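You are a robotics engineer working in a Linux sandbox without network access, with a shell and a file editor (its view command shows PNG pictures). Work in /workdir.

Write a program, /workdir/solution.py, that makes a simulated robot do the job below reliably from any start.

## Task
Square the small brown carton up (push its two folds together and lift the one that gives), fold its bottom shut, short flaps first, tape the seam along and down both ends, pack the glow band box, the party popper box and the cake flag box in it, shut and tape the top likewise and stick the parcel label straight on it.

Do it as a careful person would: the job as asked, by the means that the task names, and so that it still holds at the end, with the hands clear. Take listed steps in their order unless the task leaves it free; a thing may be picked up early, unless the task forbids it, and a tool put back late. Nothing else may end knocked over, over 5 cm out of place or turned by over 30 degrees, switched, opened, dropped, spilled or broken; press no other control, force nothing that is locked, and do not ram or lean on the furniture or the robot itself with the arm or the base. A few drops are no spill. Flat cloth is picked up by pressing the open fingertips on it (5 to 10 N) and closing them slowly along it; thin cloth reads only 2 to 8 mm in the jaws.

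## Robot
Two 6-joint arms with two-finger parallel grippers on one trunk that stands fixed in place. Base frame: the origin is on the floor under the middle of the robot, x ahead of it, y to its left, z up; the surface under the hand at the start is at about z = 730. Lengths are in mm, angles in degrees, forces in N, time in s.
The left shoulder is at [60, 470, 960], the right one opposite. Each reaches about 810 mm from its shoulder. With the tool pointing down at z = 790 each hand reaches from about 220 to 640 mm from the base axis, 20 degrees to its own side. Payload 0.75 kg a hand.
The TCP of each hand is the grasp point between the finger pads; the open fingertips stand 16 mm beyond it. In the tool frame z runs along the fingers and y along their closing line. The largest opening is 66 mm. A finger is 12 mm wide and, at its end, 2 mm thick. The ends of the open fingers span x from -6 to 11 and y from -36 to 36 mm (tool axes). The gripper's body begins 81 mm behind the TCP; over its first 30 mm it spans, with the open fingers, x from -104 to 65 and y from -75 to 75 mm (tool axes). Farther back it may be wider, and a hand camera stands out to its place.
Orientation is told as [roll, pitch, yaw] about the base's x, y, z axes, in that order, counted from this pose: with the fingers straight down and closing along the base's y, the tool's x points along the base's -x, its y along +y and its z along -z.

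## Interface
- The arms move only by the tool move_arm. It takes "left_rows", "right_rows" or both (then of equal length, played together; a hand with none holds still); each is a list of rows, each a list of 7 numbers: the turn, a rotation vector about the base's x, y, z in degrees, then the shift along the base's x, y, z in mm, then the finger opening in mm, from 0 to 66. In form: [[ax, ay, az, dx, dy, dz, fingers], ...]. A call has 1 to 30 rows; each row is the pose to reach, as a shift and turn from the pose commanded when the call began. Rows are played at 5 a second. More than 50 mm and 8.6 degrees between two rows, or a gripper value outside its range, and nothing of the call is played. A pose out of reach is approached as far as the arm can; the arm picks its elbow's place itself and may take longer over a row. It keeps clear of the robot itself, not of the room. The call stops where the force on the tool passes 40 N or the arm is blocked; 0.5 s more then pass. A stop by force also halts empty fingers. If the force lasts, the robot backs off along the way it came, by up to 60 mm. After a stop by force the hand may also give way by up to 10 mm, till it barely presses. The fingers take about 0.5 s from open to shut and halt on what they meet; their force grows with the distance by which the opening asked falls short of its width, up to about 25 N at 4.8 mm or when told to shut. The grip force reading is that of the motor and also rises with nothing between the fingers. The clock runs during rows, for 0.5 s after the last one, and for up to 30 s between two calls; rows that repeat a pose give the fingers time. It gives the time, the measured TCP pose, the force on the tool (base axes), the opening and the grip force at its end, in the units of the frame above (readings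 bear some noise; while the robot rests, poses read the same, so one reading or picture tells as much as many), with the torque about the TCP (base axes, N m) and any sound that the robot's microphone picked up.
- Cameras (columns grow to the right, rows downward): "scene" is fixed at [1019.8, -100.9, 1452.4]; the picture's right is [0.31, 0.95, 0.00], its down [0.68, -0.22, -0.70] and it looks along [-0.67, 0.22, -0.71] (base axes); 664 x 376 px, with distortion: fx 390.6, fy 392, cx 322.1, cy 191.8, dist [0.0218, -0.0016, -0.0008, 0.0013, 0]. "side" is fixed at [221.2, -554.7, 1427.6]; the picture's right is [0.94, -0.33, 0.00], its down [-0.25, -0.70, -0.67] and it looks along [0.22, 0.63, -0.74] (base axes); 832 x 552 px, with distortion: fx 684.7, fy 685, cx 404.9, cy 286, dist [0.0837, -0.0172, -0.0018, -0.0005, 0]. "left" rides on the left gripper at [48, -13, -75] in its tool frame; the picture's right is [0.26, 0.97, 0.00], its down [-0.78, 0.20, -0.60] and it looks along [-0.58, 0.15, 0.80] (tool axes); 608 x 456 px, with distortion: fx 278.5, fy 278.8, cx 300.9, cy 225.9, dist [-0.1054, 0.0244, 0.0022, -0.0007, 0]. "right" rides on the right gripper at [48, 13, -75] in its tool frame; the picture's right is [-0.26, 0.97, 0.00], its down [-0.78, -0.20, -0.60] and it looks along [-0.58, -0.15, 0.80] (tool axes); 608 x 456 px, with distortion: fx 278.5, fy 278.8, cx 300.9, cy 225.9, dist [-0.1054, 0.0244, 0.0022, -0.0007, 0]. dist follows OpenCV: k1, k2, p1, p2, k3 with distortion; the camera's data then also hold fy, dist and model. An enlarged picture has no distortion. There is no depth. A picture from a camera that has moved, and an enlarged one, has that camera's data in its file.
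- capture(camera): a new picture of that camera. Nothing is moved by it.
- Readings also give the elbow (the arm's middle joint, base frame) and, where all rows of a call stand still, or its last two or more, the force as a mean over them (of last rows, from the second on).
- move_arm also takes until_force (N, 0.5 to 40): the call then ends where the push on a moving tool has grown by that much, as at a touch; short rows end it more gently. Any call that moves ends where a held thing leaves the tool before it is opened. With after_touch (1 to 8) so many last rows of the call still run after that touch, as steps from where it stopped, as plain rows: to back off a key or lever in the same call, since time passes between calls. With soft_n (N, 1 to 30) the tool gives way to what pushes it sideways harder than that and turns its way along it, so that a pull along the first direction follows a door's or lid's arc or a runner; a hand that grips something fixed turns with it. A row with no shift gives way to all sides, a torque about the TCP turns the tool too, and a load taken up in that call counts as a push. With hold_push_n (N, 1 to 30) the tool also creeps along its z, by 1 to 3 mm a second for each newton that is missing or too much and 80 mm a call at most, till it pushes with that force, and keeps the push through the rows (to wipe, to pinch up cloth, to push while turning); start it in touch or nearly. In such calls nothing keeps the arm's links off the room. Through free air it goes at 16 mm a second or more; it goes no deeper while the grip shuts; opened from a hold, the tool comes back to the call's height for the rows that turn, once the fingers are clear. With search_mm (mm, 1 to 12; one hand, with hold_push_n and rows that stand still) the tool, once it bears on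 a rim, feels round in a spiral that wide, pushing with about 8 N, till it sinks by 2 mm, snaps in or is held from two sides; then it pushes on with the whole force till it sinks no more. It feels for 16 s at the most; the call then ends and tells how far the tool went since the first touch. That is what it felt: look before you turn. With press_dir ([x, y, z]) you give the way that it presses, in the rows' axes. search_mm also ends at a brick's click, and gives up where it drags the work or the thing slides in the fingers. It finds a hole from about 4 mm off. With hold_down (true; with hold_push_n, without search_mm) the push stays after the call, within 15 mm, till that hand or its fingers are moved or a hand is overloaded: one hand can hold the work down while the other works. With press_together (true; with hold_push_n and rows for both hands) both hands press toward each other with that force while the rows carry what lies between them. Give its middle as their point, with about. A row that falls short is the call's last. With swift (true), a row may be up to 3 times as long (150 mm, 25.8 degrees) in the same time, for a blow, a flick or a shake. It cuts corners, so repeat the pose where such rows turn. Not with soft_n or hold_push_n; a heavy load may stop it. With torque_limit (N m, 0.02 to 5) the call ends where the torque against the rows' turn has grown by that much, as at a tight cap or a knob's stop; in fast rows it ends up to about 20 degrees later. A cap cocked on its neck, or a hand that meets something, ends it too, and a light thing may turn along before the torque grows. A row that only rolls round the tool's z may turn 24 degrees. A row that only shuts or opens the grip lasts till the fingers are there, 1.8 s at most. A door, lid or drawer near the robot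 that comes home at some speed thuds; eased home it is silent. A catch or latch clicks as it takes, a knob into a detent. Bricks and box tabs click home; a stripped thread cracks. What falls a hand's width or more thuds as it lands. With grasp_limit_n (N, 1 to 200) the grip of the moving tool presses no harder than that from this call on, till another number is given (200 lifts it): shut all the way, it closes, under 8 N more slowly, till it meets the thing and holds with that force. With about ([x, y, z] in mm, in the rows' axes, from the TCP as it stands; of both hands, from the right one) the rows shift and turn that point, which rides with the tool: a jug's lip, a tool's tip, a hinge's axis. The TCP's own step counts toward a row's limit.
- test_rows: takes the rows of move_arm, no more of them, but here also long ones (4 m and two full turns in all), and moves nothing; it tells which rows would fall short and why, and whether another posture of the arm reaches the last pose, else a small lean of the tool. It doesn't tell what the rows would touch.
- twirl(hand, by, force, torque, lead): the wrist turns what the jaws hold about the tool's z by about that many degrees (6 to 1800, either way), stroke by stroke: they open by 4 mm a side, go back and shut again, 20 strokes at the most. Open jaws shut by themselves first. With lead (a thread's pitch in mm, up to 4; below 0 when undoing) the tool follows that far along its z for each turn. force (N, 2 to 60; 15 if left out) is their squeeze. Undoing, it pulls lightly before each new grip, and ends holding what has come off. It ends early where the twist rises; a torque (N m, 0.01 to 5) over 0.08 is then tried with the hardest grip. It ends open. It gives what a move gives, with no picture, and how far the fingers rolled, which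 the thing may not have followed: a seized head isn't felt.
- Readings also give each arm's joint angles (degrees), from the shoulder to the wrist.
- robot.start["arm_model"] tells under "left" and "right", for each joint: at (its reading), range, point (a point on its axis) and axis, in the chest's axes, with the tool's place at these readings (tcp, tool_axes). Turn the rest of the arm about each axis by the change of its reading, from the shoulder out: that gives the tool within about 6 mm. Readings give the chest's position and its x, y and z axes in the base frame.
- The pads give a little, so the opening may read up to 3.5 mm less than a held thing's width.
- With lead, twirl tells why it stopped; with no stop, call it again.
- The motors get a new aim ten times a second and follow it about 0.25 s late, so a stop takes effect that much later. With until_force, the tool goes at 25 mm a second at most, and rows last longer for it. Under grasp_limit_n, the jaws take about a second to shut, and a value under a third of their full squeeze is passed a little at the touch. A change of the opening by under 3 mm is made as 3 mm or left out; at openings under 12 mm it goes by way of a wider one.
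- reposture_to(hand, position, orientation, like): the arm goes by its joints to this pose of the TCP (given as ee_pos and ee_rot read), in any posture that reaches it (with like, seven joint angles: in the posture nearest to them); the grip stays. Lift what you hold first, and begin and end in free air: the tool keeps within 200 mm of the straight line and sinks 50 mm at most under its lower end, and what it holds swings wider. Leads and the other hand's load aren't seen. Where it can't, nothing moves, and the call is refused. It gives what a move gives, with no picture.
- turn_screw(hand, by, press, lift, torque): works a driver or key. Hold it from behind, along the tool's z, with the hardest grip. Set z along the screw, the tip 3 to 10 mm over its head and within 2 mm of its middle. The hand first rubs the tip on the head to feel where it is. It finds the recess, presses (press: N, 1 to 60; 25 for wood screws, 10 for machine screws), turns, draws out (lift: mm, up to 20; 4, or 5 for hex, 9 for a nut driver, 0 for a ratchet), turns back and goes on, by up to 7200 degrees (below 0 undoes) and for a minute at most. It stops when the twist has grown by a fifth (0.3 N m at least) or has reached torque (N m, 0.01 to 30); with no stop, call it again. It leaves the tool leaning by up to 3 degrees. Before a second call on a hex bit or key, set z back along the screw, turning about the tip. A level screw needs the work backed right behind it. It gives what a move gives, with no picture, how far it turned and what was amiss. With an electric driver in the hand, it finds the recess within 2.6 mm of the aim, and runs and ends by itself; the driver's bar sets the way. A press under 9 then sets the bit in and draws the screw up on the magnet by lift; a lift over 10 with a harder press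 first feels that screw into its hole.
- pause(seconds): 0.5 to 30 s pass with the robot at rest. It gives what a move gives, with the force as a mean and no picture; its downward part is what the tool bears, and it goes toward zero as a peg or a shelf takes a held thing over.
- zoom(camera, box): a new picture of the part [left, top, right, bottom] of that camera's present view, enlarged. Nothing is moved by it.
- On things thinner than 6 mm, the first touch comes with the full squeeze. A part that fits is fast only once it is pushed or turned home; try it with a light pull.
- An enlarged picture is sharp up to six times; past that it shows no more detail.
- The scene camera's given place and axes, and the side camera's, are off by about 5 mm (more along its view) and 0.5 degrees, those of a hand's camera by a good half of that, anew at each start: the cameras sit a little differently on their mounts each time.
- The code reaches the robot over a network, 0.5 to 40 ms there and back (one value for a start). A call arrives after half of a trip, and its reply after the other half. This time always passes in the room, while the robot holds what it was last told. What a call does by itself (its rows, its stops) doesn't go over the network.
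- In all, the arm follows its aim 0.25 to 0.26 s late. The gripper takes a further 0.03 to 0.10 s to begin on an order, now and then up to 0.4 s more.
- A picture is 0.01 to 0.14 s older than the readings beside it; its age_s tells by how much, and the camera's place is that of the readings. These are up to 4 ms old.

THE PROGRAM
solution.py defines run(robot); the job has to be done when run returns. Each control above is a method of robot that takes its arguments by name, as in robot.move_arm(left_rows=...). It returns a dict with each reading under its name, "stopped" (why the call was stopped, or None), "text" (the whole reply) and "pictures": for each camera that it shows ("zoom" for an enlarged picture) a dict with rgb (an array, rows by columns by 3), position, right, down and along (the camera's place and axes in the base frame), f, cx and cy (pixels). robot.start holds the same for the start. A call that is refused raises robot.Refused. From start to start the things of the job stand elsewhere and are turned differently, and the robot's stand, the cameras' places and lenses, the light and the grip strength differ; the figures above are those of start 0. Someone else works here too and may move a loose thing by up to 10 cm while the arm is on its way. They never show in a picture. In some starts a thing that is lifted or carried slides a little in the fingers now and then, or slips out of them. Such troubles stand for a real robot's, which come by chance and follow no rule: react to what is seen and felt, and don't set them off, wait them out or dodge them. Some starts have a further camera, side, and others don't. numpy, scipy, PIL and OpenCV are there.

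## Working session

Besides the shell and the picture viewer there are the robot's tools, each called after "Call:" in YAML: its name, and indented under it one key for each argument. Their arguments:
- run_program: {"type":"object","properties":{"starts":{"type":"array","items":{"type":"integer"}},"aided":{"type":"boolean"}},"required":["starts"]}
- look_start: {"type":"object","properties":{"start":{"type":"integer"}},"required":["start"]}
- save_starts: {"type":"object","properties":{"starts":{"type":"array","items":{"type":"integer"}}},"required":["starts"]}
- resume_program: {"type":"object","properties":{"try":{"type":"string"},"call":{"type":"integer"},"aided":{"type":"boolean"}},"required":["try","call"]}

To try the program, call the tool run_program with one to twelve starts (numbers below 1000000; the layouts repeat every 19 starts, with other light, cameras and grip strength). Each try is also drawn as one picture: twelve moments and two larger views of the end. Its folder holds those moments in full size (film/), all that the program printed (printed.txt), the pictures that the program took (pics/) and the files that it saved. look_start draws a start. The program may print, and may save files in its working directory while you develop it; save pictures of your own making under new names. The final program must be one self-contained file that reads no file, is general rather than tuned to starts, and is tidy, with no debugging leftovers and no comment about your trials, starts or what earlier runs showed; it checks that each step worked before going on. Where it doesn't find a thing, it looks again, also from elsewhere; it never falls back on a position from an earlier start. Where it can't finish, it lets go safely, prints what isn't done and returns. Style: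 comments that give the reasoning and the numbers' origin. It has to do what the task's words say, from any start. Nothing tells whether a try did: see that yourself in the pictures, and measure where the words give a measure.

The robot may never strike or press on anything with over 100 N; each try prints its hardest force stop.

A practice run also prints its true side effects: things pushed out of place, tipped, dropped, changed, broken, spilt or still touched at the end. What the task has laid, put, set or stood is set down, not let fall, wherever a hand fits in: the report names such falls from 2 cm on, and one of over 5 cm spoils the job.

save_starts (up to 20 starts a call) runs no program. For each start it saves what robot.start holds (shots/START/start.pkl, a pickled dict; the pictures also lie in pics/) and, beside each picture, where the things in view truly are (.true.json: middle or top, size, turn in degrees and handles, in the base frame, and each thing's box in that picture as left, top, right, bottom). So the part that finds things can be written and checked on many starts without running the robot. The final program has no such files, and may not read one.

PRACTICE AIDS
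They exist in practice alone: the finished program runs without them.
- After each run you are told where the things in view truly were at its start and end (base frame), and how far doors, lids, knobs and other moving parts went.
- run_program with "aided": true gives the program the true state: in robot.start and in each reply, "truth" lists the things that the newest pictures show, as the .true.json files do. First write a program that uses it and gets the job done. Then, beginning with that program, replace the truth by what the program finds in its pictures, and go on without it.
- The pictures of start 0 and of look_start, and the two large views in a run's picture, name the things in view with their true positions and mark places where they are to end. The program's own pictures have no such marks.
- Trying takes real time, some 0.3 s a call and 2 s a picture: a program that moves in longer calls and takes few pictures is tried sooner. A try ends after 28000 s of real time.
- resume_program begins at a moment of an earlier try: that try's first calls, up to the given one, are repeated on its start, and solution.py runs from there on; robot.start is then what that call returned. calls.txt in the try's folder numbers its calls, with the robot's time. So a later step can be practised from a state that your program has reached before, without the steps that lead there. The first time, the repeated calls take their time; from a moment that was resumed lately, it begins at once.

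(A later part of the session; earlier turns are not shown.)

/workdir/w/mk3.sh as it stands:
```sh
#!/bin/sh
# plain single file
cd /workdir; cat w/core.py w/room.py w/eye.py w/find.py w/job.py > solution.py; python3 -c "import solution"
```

Call:
run_program:
  starts: [51,52,53,54,55,56]
  aided: true

```text
start 51: the program ran to its end; ended at 1275 s after 665 calls; force stops 0; side effects: none; picture: runs/114_start51/film.png
truly, at the start (base frame, mm): small brown carton middle [369.0, 97.0, 732.0], turned -74.0 degrees; glow band box middle [378.0, -231.0, 757.0], turned -1.0 degrees; small brown carton inside top [326.0, 85.0, 808.0], turned -74.0 degrees; party popper box middle [416.0, 338.0, 760.0], turned -82.0 degrees; cake flag box middle [331.0, 326.0, 755.0], turned -82.0 degrees; parcel label middle [530.0, 353.0, 814.0], turned -82.0 degrees; small brown carton back bottom flap middle [324.0, -72.0, 741.0], turned to 0.0 degrees (shut 90.0, open 0.0); small brown carton front bottom flap middle [284.0, 73.0, 732.0], turned to 0.0 degrees (shut 90.0, open 0.0); small brown carton left bottom flap middle [278.0, 107.0, 738.0], turned to 0.0 degrees (shut 90.0, open 0.0); small brown carton right bottom flap middle [338.0, -104.0, 734.0], turned to -0.0 degrees (shut 90.0, open 0.0); small brown carton back wall middle [410.0, -48.0, 741.0], turned to 178.0 degrees (shut 90.0, open 0.0); small brown carton left wall middle [360.0, 131.0, 738.0], turned to 2.0 degrees (shut 90.0, open 0.0); small brown carton right wall middle [419.0, -82.0, 734.0], turned to 2.0 degrees (shut 90.0, open 0.0); small brown carton back top flap middle [495.0, -23.0, 741.0], turned to 0.0 degrees (shut 90.0, open 0.0); small brown carton front top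 flap middle [455.0, 121.0, 732.0], turned to 0.0 degrees (shut 90.0, open 0.0); small brown carton left top flap middle [441.0, 154.0, 738.0], turned to 0.0 degrees (shut 90.0, open 0.0)
truly, at the end (base frame, mm): small brown carton middle [430.0, 3.0, 782.0], turned -95.0 degrees; glow band box middle [306.0, 13.0, 755.0], turned -95.0 degrees; small brown carton inside top [354.0, 10.0, 738.0], turned -95.0 degrees; party popper box middle [370.0, -48.0, 758.0], turned 86.0 degrees; cake flag box middle [380.0, 67.0, 753.0], turned 85.0 degrees; parcel label middle [386.0, 1.0, 835.0], turned 176.0 degrees; small brown carton left top flap middle [361.0, 80.0, 829.0], turned to 90.0 degrees (shut 90.0, open 0.0); small brown carton right top flap middle [345.0, -66.0, 829.0], turned to 90.0 degrees (shut 90.0, open 0.0); small brown carton back top flap middle [314.0, 7.0, 833.0], turned to 90.3 degrees (shut 90.0, open 0.0); small brown carton front top flap middle [392.0, 7.0, 833.0], turned to 90.3 degrees (shut 90.0, open 0.0); small brown carton left wall middle [363.0, 118.0, 782.0], turned to 87.4 degrees (shut 90.0, open 0.0); small brown carton right wall middle [343.0, -105.0, 782.0], turned to 87.4 degrees (shut 90.0, open 0.0); small brown carton back wall middle [276.0, 11.0, 782.0], turned to 92.6 degrees (shut 90.0, open 0.0); small brown carton left bottom flap middle [361.0, 80.0, 735.0], turned to 89.7 degrees (shut 90.0, open 0.0); small brown carton back bottom flap middle [314.0, 7.0, 732.0], turned to 90.0 degrees (shut 90.0, open 0.0); small brown carton front bottom flap middle [392.0, 7.0, 732.0], turned to 90.0 degrees (shut 90.0, open 0.0)
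truly, parts that move: small brown carton back bottom flap turns from 90 (shut) to 0 (open) degrees: 0 at the start, 0 to 90.3 on the way, 90 at the end; small brown carton front bottom flap turns from 90 (shut) to 0 (open) degrees: 0 at the start, 0 to 90.3 on the way, 90 at the end; small brown carton left bottom flap turns from 90 (shut) to 0 (open) degrees: 0 at the start, 0 to 128.8 on the way, 89.7 at the end; small brown carton right bottom flap turns from 90 (shut) to 0 (open) degrees: -0 at the start, -0 to 124.2 on the way, 89.7 at the end; small brown carton back wall turns from 90 (shut) to 0 (open) degrees: 178 at the start, 45 to 178 on the way, 92.6 at the end; small brown carton left wall turns from 90 (shut) to 0 (open) degrees: 2 at the start, 2 to 135 on the way, 87.4 at the end; small brown carton right wall turns from 90 (shut) to 0 (open) degrees: 2 at the start, 2 to 135 on the way, 87.4 at the end; small brown carton back top flap turns from 90 (shut) to 0 (open) degrees: 0 at the start, -26.2 to 90.3 on the way, 90.3 at the end

start 52: the program ran to its end; ended at 1274 s after 674 calls; force stops 0; side effects: none; picture: runs/114_start52/film.png
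truly, at the start (base frame, mm): small brown carton middle [367.0, 78.0, 732.0], turned -103.0 degrees; glow band box middle [343.0, -260.0, 757.0], turned 0.0 degrees; small brown carton inside top [324.0, 88.0, 808.0], turned -103.0 degrees; party popper box middle [361.0, 373.0, 760.0], turned -102.0 degrees; cake flag box middle [278.0, 391.0, 755.0], turned -102.0 degrees; parcel label middle [474.0, 350.0, 814.0], turned -102.0 degrees; label feeder middle [499.0, 344.0, 776.0], turned -102.0 degrees; order board middle [401.0, 365.0, 734.0], turned -102.0 degrees; small brown carton back bottom flap middle [247.0, -49.0, 741.0], turned to 0.0 degrees (shut 90.0, open 0.0); small brown carton back wall middle [334.0, -68.0, 741.0], turned to 178.0 degrees (shut 90.0, open 0.0); small brown carton right bottom flap middle [244.0, -84.0, 734.0], turned to -0.0 degrees (shut 90.0, open 0.0); small brown carton right wall middle [326.0, -103.0, 734.0], turned to 2.0 degrees (shut 90.0, open 0.0); small brown carton front bottom flap middle [280.0, 97.0, 732.0], turned to 0.0 degrees (shut 90.0, open 0.0); small brown carton back top flap middle [421.0, -88.0, 741.0], turned to 0.0 degrees (shut 90.0, open 0.0); small brown carton left bottom flap middle [292.0, 131.0, 738.0], turned to 0.0 degrees (shut 90.0, open 0.0); small brown carton left wall middle [375.0, 112.0, 738.0], turned to 2.0 degrees (shut 90.0, open 0.0)
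truly, at the end (base frame, mm): small brown carton middle [435.0, -8.0, 782.0], turned -97.0 degrees; glow band box middle [311.0, 8.0, 755.0], turned -103.0 degrees; small brown carton inside top [359.0, 2.0, 738.0], turned -97.0 degrees; party popper box middle [377.0, -57.0, 758.0], turned 85.0 degrees; cake flag box middle [387.0, 55.0, 753.0], turned 83.0 degrees; parcel label middle [388.0, -1.0, 835.0], turned 173.0 degrees; small brown carton right top flap middle [348.0, -73.0, 829.0], turned to 90.0 degrees (shut 90.0, open 0.0); small brown carton left top flap middle [370.0, 73.0, 829.0], turned to 90.0 degrees (shut 90.0, open 0.0); small brown carton back top flap middle [320.0, 2.0, 833.0], turned to 90.2 degrees (shut 90.0, open 0.0); small brown carton front top flap middle [398.0, -3.0, 833.0], turned to 90.3 degrees (shut 90.0, open 0.0); small brown carton right wall middle [344.0, -111.0, 782.0], turned to 87.9 degrees (shut 90.0, open 0.0); small brown carton left wall middle [373.0, 111.0, 782.0], turned to 87.9 degrees (shut 90.0, open 0.0); small brown carton back wall middle [282.0, 7.0, 782.0], turned to 92.1 degrees (shut 90.0, open 0.0); small brown carton right bottom flap middle [348.0, -73.0, 735.0], turned to 89.7 degrees (shut 90.0, open 0.0); small brown carton left bottom flap middle [370.0, 73.0, 735.0], turned to 89.7 degrees (shut 90.0, open 0.0); small brown carton back bottom flap middle [320.0, 2.0, 732.0], turned to 90.0 degrees (shut 90.0, open 0.0)
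truly, parts that move: small brown carton back bottom flap turns from 90 (shut) to 0 (open) degrees: 0 at the start, 0 to 90.3 on the way, 90 at the end; small brown carton back wall turns from 90 (shut) to 0 (open) degrees: 178 at the start, 45 to 178 on the way, 92.1 at the end; small brown carton right bottom flap turns from 90 (shut) to 0 (open) degrees: -0 at the start, -0 to 117.5 on the way, 89.7 at the end; small brown carton right wall turns from 90 (shut) to 0 (open) degrees: 2 at the start, 2 to 135 on the way, 87.9 at the end; small brown carton front bottom flap turns from 90 (shut) to 0 (open) degrees: 0 at the start, 0 to 90.3 on the way, 90 at the end; small brown carton back top flap turns from 90 (shut) to 0 (open) degrees: 0 at the start, -21.6 to 90.3 on the way, 90.2 at the end; small brown carton left bottom flap turns from 90 (shut) to 0 (open) degrees: 0 at the start, 0 to 123.4 on the way, 89.7 at the end; small brown carton left wall turns from 90 (shut) to 0 (open) degrees: 2 at the start, 2 to 135 on the way, 87.9 at the end

start 53: the program ran to its end; ended at 1198 s after 657 calls; force stops 0; side effects: none; picture: runs/114_start53/film.png
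truly, at the start (base frame, mm): small brown carton middle [408.0, 101.0, 732.0], turned -81.0 degrees; glow band box middle [487.0, -285.0, 757.0], turned -86.0 degrees; small brown carton inside top [364.0, 95.0, 808.0], turned -81.0 degrees; party popper box middle [362.0, 362.0, 760.0], turned -95.0 degrees; cake flag box middle [277.0, 369.0, 755.0], turned -95.0 degrees; parcel label middle [476.0, 352.0, 814.0], turned -95.0 degrees; small brown carton back bottom flap middle [342.0, -60.0, 741.0], turned to 0.0 degrees (shut 90.0, open 0.0); small brown carton back wall middle [430.0, -47.0, 741.0], turned to 178.0 degrees (shut 90.0, open 0.0); small brown carton front bottom flap middle [320.0, 88.0, 732.0], turned to 0.0 degrees (shut 90.0, open 0.0); small brown carton left bottom flap middle [319.0, 123.0, 738.0], turned to 0.0 degrees (shut 90.0, open 0.0); order board middle [401.0, 358.0, 734.0], turned -95.0 degrees; label feeder middle [502.0, 350.0, 776.0], turned -95.0 degrees; small brown carton left wall middle [403.0, 136.0, 738.0], turned to 2.0 degrees (shut 90.0, open 0.0); small brown carton back top flap middle [518.0, -34.0, 741.0], turned to 0.0 degrees (shut 90.0, open 0.0); small brown carton front top flap middle [496.0, 114.0, 732.0], turned to 0.0 degrees (shut 90.0, open 0.0); small brown carton left top flap middle [487.0, 149.0, 738.0], turned to 0.0 degrees (shut 90.0, open 0.0)
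truly, at the end (base frame, mm): small brown carton middle [430.0, 0.0, 782.0], turned -96.0 degrees; glow band box middle [306.0, 15.0, 755.0], turned 81.0 degrees; small brown carton inside top [354.0, 8.0, 738.0], turned -96.0 degrees; party popper box middle [372.0, -50.0, 758.0], turned 84.0 degrees; cake flag box middle [382.0, 62.0, 753.0], turned 85.0 degrees; parcel label middle [385.0, 1.0, 835.0], turned 174.0 degrees; small brown carton left top flap middle [363.0, 78.0, 829.0], turned to 90.0 degrees (shut 90.0, open 0.0); small brown carton right top flap middle [344.0, -68.0, 829.0], turned to 90.0 degrees (shut 90.0, open 0.0); small brown carton back top flap middle [315.0, 6.0, 833.0], turned to 90.3 degrees (shut 90.0, open 0.0); small brown carton front top flap middle [392.0, 4.0, 833.0], turned to 90.3 degrees (shut 90.0, open 0.0); small brown carton right wall middle [342.0, -106.0, 782.0], turned to 87.5 degrees (shut 90.0, open 0.0); small brown carton left wall middle [366.0, 116.0, 782.0], turned to 87.5 degrees (shut 90.0, open 0.0); small brown carton back wall middle [277.0, 10.0, 782.0], turned to 92.5 degrees (shut 90.0, open 0.0); small brown carton left bottom flap middle [363.0, 78.0, 735.0], turned to 89.7 degrees (shut 90.0, open 0.0); small brown carton back bottom flap middle [315.0, 6.0, 732.0], turned to 90.0 degrees (shut 90.0, open 0.0); small brown carton front bottom flap middle [392.0, 4.0, 732.0], turned to 90.0 degrees (shut 90.0, open 0.0)
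truly, parts that move: small brown carton back bottom flap turns from 90 (shut) to 0 (open) degrees: 0 at the start, 0 to 90.3 on the way, 90 at the end; small brown carton back wall turns from 90 (shut) to 0 (open) degrees: 178 at the start, 45 to 178 on the way, 92.5 at the end; small brown carton front bottom flap turns from 90 (shut) to 0 (open) degrees: 0 at the start, 0 to 90.3 on the way, 90 at the end; small brown carton left bottom flap turns from 90 (shut) to 0 (open) degrees: 0 at the start, 0 to 128.5 on the way, 89.7 at the end; small brown carton left wall turns from 90 (shut) to 0 (open) degrees: 2 at the start, 2 to 135 on the way, 87.5 at the end; small brown carton back top flap turns from 90 (shut) to 0 (open) degrees: 0 at the start, -22.8 to 90.3 on the way, 90.3 at the end; small brown carton front top flap turns from 90 (shut) to 0 (open) degrees: 0 at the start, -23.3 to 90.3 on the way, 90.3 at the end; small brown carton left top flap turns from 90 (shut) to 0 (open) degrees: 0 at the start, -1.1 to 118.3 on the way, 90 at the end

start 54: the program ran to its end; ended at 1259 s after 665 calls; force stops 0; side effects: none; picture: runs/114_start54/film.png
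truly, at the start (base frame, mm): small brown carton middle [379.0, 49.0, 732.0], turned -92.0 degrees; glow band box middle [347.0, -260.0, 757.0], turned -5.0 degrees; small brown carton inside top [334.0, 50.0, 808.0], turned -92.0 degrees; party popper box middle [469.0, 315.0, 760.0], turned 84.0 degrees; cake flag box middle [553.0, 306.0, 755.0], turned 84.0 degrees; parcel label middle [355.0, 327.0, 814.0], turned 84.0 degrees; label feeder middle [329.0, 329.0, 776.0], turned 84.0 degrees; order board middle [429.0, 319.0, 734.0], turned 84.0 degrees; small brown carton back bottom flap middle [285.0, -98.0, 741.0], turned to 0.0 degrees (shut 90.0, open 0.0); small brown carton back wall middle [374.0, -101.0, 741.0], turned to 178.0 degrees (shut 90.0, open 0.0); small brown carton front bottom flap middle [290.0, 51.0, 732.0], turned to 0.0 degrees (shut 90.0, open 0.0); small brown carton left bottom flap middle [295.0, 86.0, 738.0], turned to 0.0 degrees (shut 90.0, open 0.0); small brown carton left wall middle [380.0, 84.0, 738.0], turned to 2.0 degrees (shut 90.0, open 0.0); small brown carton back top flap middle [463.0, -104.0, 741.0], turned to 0.0 degrees (shut 90.0, open 0.0); small brown carton left top flap middle [465.0, 81.0, 738.0], turned to 0.0 degrees (shut 90.0, open 0.0); yellow birthday t-shirt middle [350.0, 619.0, 758.0], its own corners (two of the hem, then the upper outer ends) [[287.0, 637.0, 732.0], [316.0, 550.0, 732.0], [346.0, 523.0, 731.0], [306.0, 701.0, 731.0]], the middle of its top edge [450.0, 598.0, 732.0], 20% lying open
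truly, at the end (base frame, mm): small brown carton middle [437.0, -50.0, 782.0], turned -121.0 degrees; glow band box middle [331.0, 13.0, 755.0], turned -124.0 degrees; small brown carton inside top [371.0, -10.0, 738.0], turned -121.0 degrees; party popper box middle [364.0, -72.0, 758.0], turned -119.0 degrees; cake flag box middle [418.0, 28.0, 753.0], turned -120.0 degrees; parcel label middle [342.0, 3.0, 835.0], turned 150.0 degrees; small brown carton right top flap middle [331.0, -75.0, 829.0], turned to 89.9 degrees (shut 90.0, open 0.0); small brown carton left top flap middle [409.0, 50.0, 829.0], turned to 89.9 degrees (shut 90.0, open 0.0); small brown carton front top flap middle [405.0, -30.0, 833.0], turned to 90.2 degrees (shut 90.0, open 0.0); small brown carton back top flap middle [335.0, 4.0, 833.0], turned to 90.3 degrees (shut 90.0, open 0.0); small brown carton right wall middle [313.0, -109.0, 782.0], turned to 87.6 degrees (shut 90.0, open 0.0); small brown carton left wall middle [427.0, 83.0, 782.0], turned to 87.6 degrees (shut 90.0, open 0.0); small brown carton back wall middle [302.0, 24.0, 782.0], turned to 92.4 degrees (shut 90.0, open 0.0); label feeder middle [329.0, 329.0, 776.0], turned 84.0 degrees; small brown carton left bottom flap middle [409.0, 50.0, 735.0], turned to 89.7 degrees (shut 90.0, open 0.0); small brown carton front bottom flap middle [405.0, -30.0, 732.0], turned to 90.0 degrees (shut 90.0, open 0.0)
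truly, parts that move: small brown carton back bottom flap turns from 90 (shut) to 0 (open) degrees: 0 at the start, 0 to 90.3 on the way, 90 at the end; small brown carton back wall turns from 90 (shut) to 0 (open) degrees: 178 at the start, 47.4 to 178 on the way, 92.4 at the end; small brown carton front bottom flap turns from 90 (shut) to 0 (open) degrees: 0 at the start, 0 to 90.3 on the way, 90 at the end; small brown carton left bottom flap turns from 90 (shut) to 0 (open) degrees: 0 at the start, 0 to 127.2 on the way, 89.7 at the end; small brown carton left wall turns from 90 (shut) to 0 (open) degrees: 2 at the start, 2 to 132.6 on the way, 87.6 at the end; small brown carton back top flap turns from 90 (shut) to 0 (open) degrees: 0 at the start, -22.1 to 90.3 on the way, 90.3 at the end; small brown carton left top flap turns from 90 (shut) to 0 (open) degrees: 0 at the start, -0.7 to 121.7 on the way, 89.9 at the end; small brown carton right top flap turns from 90 (shut) to 0 (open) degrees: -0 at the start, -0.7 to 122.3 on the way, 89.9 at the end

start 55: the program ran to its end; ended at 1268 s after 667 calls; force stops 0; side effects: none; picture: runs/114_start55/film.png
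truly, at the start (base frame, mm): small brown carton middle [315.0, 88.0, 732.0], turned -94.0 degrees; glow band box middle [354.0, -222.0, 757.0], turned -3.0 degrees; small brown carton inside top [271.0, 92.0, 808.0], turned -94.0 degrees; party popper box middle [369.0, 359.0, 760.0], turned -84.0 degrees; cake flag box middle [284.0, 349.0, 755.0], turned -84.0 degrees; parcel label middle [483.0, 371.0, 814.0], turned -84.0 degrees; small brown carton back wall middle [304.0, -61.0, 741.0], turned to 178.0 degrees (shut 90.0, open 0.0); small brown carton back bottom flap middle [215.0, -55.0, 741.0], turned to 0.0 degrees (shut 90.0, open 0.0); small brown carton left wall middle [318.0, 123.0, 738.0], turned to 2.0 degrees (shut 90.0, open 0.0); small brown carton front bottom flap middle [227.0, 95.0, 732.0], turned to 0.0 degrees (shut 90.0, open 0.0); small brown carton left bottom flap middle [233.0, 130.0, 738.0], turned to 0.0 degrees (shut 90.0, open 0.0); small brown carton back top flap middle [392.0, -68.0, 741.0], turned to 0.0 degrees (shut 90.0, open 0.0); small brown carton front top flap middle [404.0, 81.0, 732.0], turned to 0.0 degrees (shut 90.0, open 0.0); small brown carton left top flap middle [403.0, 117.0, 738.0], turned to 0.0 degrees (shut 90.0, open 0.0); label feeder middle [509.0, 374.0, 776.0], turned -84.0 degrees; order board middle [409.0, 363.0, 734.0], turned -84.0 degrees
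truly, at the end (base frame, mm): small brown carton middle [428.0, -6.0, 782.0], turned -98.0 degrees; glow band box middle [309.0, 7.0, 755.0], turned -99.0 degrees; small brown carton inside top [352.0, 4.0, 738.0], turned -98.0 degrees; party popper box middle [371.0, -54.0, 758.0], turned 83.0 degrees; cake flag box middle [381.0, 59.0, 753.0], turned 82.0 degrees; parcel label middle [385.0, 0.0, 835.0], turned 173.0 degrees; small brown carton left top flap middle [363.0, 73.0, 829.0], turned to 90.0 degrees (shut 90.0, open 0.0); small brown carton right top flap middle [341.0, -72.0, 829.0], turned to 90.0 degrees (shut 90.0, open 0.0); small brown carton back top flap middle [313.0, 2.0, 833.0], turned to 90.3 degrees (shut 90.0, open 0.0); small brown carton front top flap middle [391.0, -1.0, 833.0], turned to 90.3 degrees (shut 90.0, open 0.0); small brown carton left wall middle [366.0, 111.0, 782.0], turned to 87.5 degrees (shut 90.0, open 0.0); small brown carton right wall middle [337.0, -110.0, 782.0], turned to 87.5 degrees (shut 90.0, open 0.0); small brown carton back wall middle [275.0, 7.0, 782.0], turned to 92.5 degrees (shut 90.0, open 0.0); small brown carton left bottom flap middle [363.0, 73.0, 735.0], turned to 89.7 degrees (shut 90.0, open 0.0); red tape gun middle [406.0, -345.0, 768.0], turned -3.0 degrees; small brown carton back bottom flap middle [313.0, 2.0, 732.0], turned to 90.0 degrees (shut 90.0, open 0.0)
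truly, parts that move: small brown carton back wall turns from 90 (shut) to 0 (open) degrees: 178 at the start, 45.7 to 178 on the way, 92.5 at the end; small brown carton back bottom flap turns from 90 (shut) to 0 (open) degrees: 0 at the start, 0 to 90.3 on the way, 90 at the end; small brown carton left wall turns from 90 (shut) to 0 (open) degrees: 2 at the start, 2 to 134.3 on the way, 87.5 at the end; small brown carton front bottom flap turns from 90 (shut) to 0 (open) degrees: 0 at the start, 0 to 90.3 on the way, 90 at the end; small brown carton left bottom flap turns from 90 (shut) to 0 (open) degrees: 0 at the start, 0 to 130.6 on the way, 89.7 at the end; small brown carton back top flap turns from 90 (shut) to 0 (open) degrees: 0 at the start, -23.5 to 90.3 on the way, 90.3 at the end; small brown carton front top flap turns from 90 (shut) to 0 (open) degrees: 0 at the start, -22.9 to 90.3 on the way, 90.3 at the end; small brown carton left top flap turns from 90 (shut) to 0 (open) degrees: 0 at the start, -0.7 to 119 on the way, 90 at the end

start 56: the program ran to its end; ended at 1245 s after 654 calls; force stops 0; side effects: none; picture: runs/114_start56/film.png
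truly, at the start (base frame, mm): small brown carton middle [449.0, 129.0, 732.0], turned -92.0 degrees; glow band box middle [372.0, -265.0, 757.0], turned 0.0 degrees; small brown carton inside top [404.0, 131.0, 808.0], turned -92.0 degrees; party popper box middle [440.0, 364.0, 760.0], turned -81.0 degrees; cake flag box middle [357.0, 350.0, 755.0], turned -81.0 degrees; parcel label middle [554.0, 383.0, 814.0], turned -81.0 degrees; small brown carton back bottom flap middle [354.0, -17.0, 741.0], turned to 0.0 degrees (shut 90.0, open 0.0); small brown carton back wall middle [443.0, -21.0, 741.0], turned to 178.0 degrees (shut 90.0, open 0.0); small brown carton back top flap middle [531.0, -25.0, 741.0], turned to 0.0 degrees (shut 90.0, open 0.0); small brown carton front bottom flap middle [360.0, 133.0, 732.0], turned to 0.0 degrees (shut 90.0, open 0.0); small brown carton left bottom flap middle [366.0, 168.0, 738.0], turned to 0.0 degrees (shut 90.0, open 0.0); small brown carton left wall middle [450.0, 164.0, 738.0], turned to 2.0 degrees (shut 90.0, open 0.0); order board middle [480.0, 370.0, 734.0], turned -81.0 degrees; small brown carton front top flap middle [538.0, 125.0, 732.0], turned to 0.0 degrees (shut 90.0, open 0.0); small brown carton left top flap middle [535.0, 160.0, 738.0], turned to 0.0 degrees (shut 90.0, open 0.0); label feeder middle [579.0, 387.0, 776.0], turned -81.0 degrees
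truly, at the end (base frame, mm): small brown carton middle [428.0, 1.0, 782.0], turned -96.0 degrees; glow band box middle [307.0, 13.0, 755.0], turned -97.0 degrees; small brown carton inside top [352.0, 9.0, 738.0], turned -96.0 degrees; party popper box middle [370.0, -49.0, 758.0], turned 84.0 degrees; cake flag box middle [379.0, 64.0, 753.0], turned 85.0 degrees; parcel label middle [386.0, 5.0, 835.0], turned 174.0 degrees; small brown carton right top flap middle [342.0, -67.0, 829.0], turned to 90.0 degrees (shut 90.0, open 0.0); small brown carton left top flap middle [361.0, 79.0, 829.0], turned to 90.0 degrees (shut 90.0, open 0.0); small brown carton back top flap middle [313.0, 8.0, 833.0], turned to 90.2 degrees (shut 90.0, open 0.0); small brown carton front top flap middle [390.0, 5.0, 833.0], turned to 90.3 degrees (shut 90.0, open 0.0); small brown carton right wall middle [339.0, -105.0, 782.0], turned to 87.5 degrees (shut 90.0, open 0.0); small brown carton left wall middle [364.0, 118.0, 782.0], turned to 87.5 degrees (shut 90.0, open 0.0); small brown carton back wall middle [275.0, 12.0, 782.0], turned to 92.5 degrees (shut 90.0, open 0.0); small brown carton left bottom flap middle [361.0, 79.0, 735.0], turned to 89.7 degrees (shut 90.0, open 0.0); small brown carton back bottom flap middle [313.0, 8.0, 732.0], turned to 90.0 degrees (shut 90.0, open 0.0); small brown carton front bottom flap middle [390.0, 5.0, 732.0], turned to 90.0 degrees (shut 90.0, open 0.0)
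truly, parts that move: small brown carton back bottom flap turns from 90 (shut) to 0 (open) degrees: 0 at the start, 0 to 90.3 on the way, 90 at the end; small brown carton back wall turns from 90 (shut) to 0 (open) degrees: 178 at the start, 45 to 178 on the way, 92.5 at the end; small brown carton back top flap turns from 90 (shut) to 0 (open) degrees: 0 at the start, -23.6 to 90.3 on the way, 90.2 at the end; small brown carton front bottom flap turns from 90 (shut) to 0 (open) degrees: 0 at the start, 0 to 90.3 on the way, 90 at the end; small brown carton left bottom flap turns from 90 (shut) to 0 (open) degrees: 0 at the start, 0 to 126.6 on the way, 89.7 at the end; small brown carton left wall turns from 90 (shut) to 0 (open) degrees: 2 at the start, 2 to 135 on the way, 87.5 at the end; small brown carton front top flap turns from 90 (shut) to 0 (open) degrees: 0 at the start, -22.2 to 90.3 on the way, 90.3 at the end; small brown carton left top flap turns from 90 (shut) to 0 (open) degrees: 0 at the start, -1.5 to 115.1 on the way, 90 at the end
```

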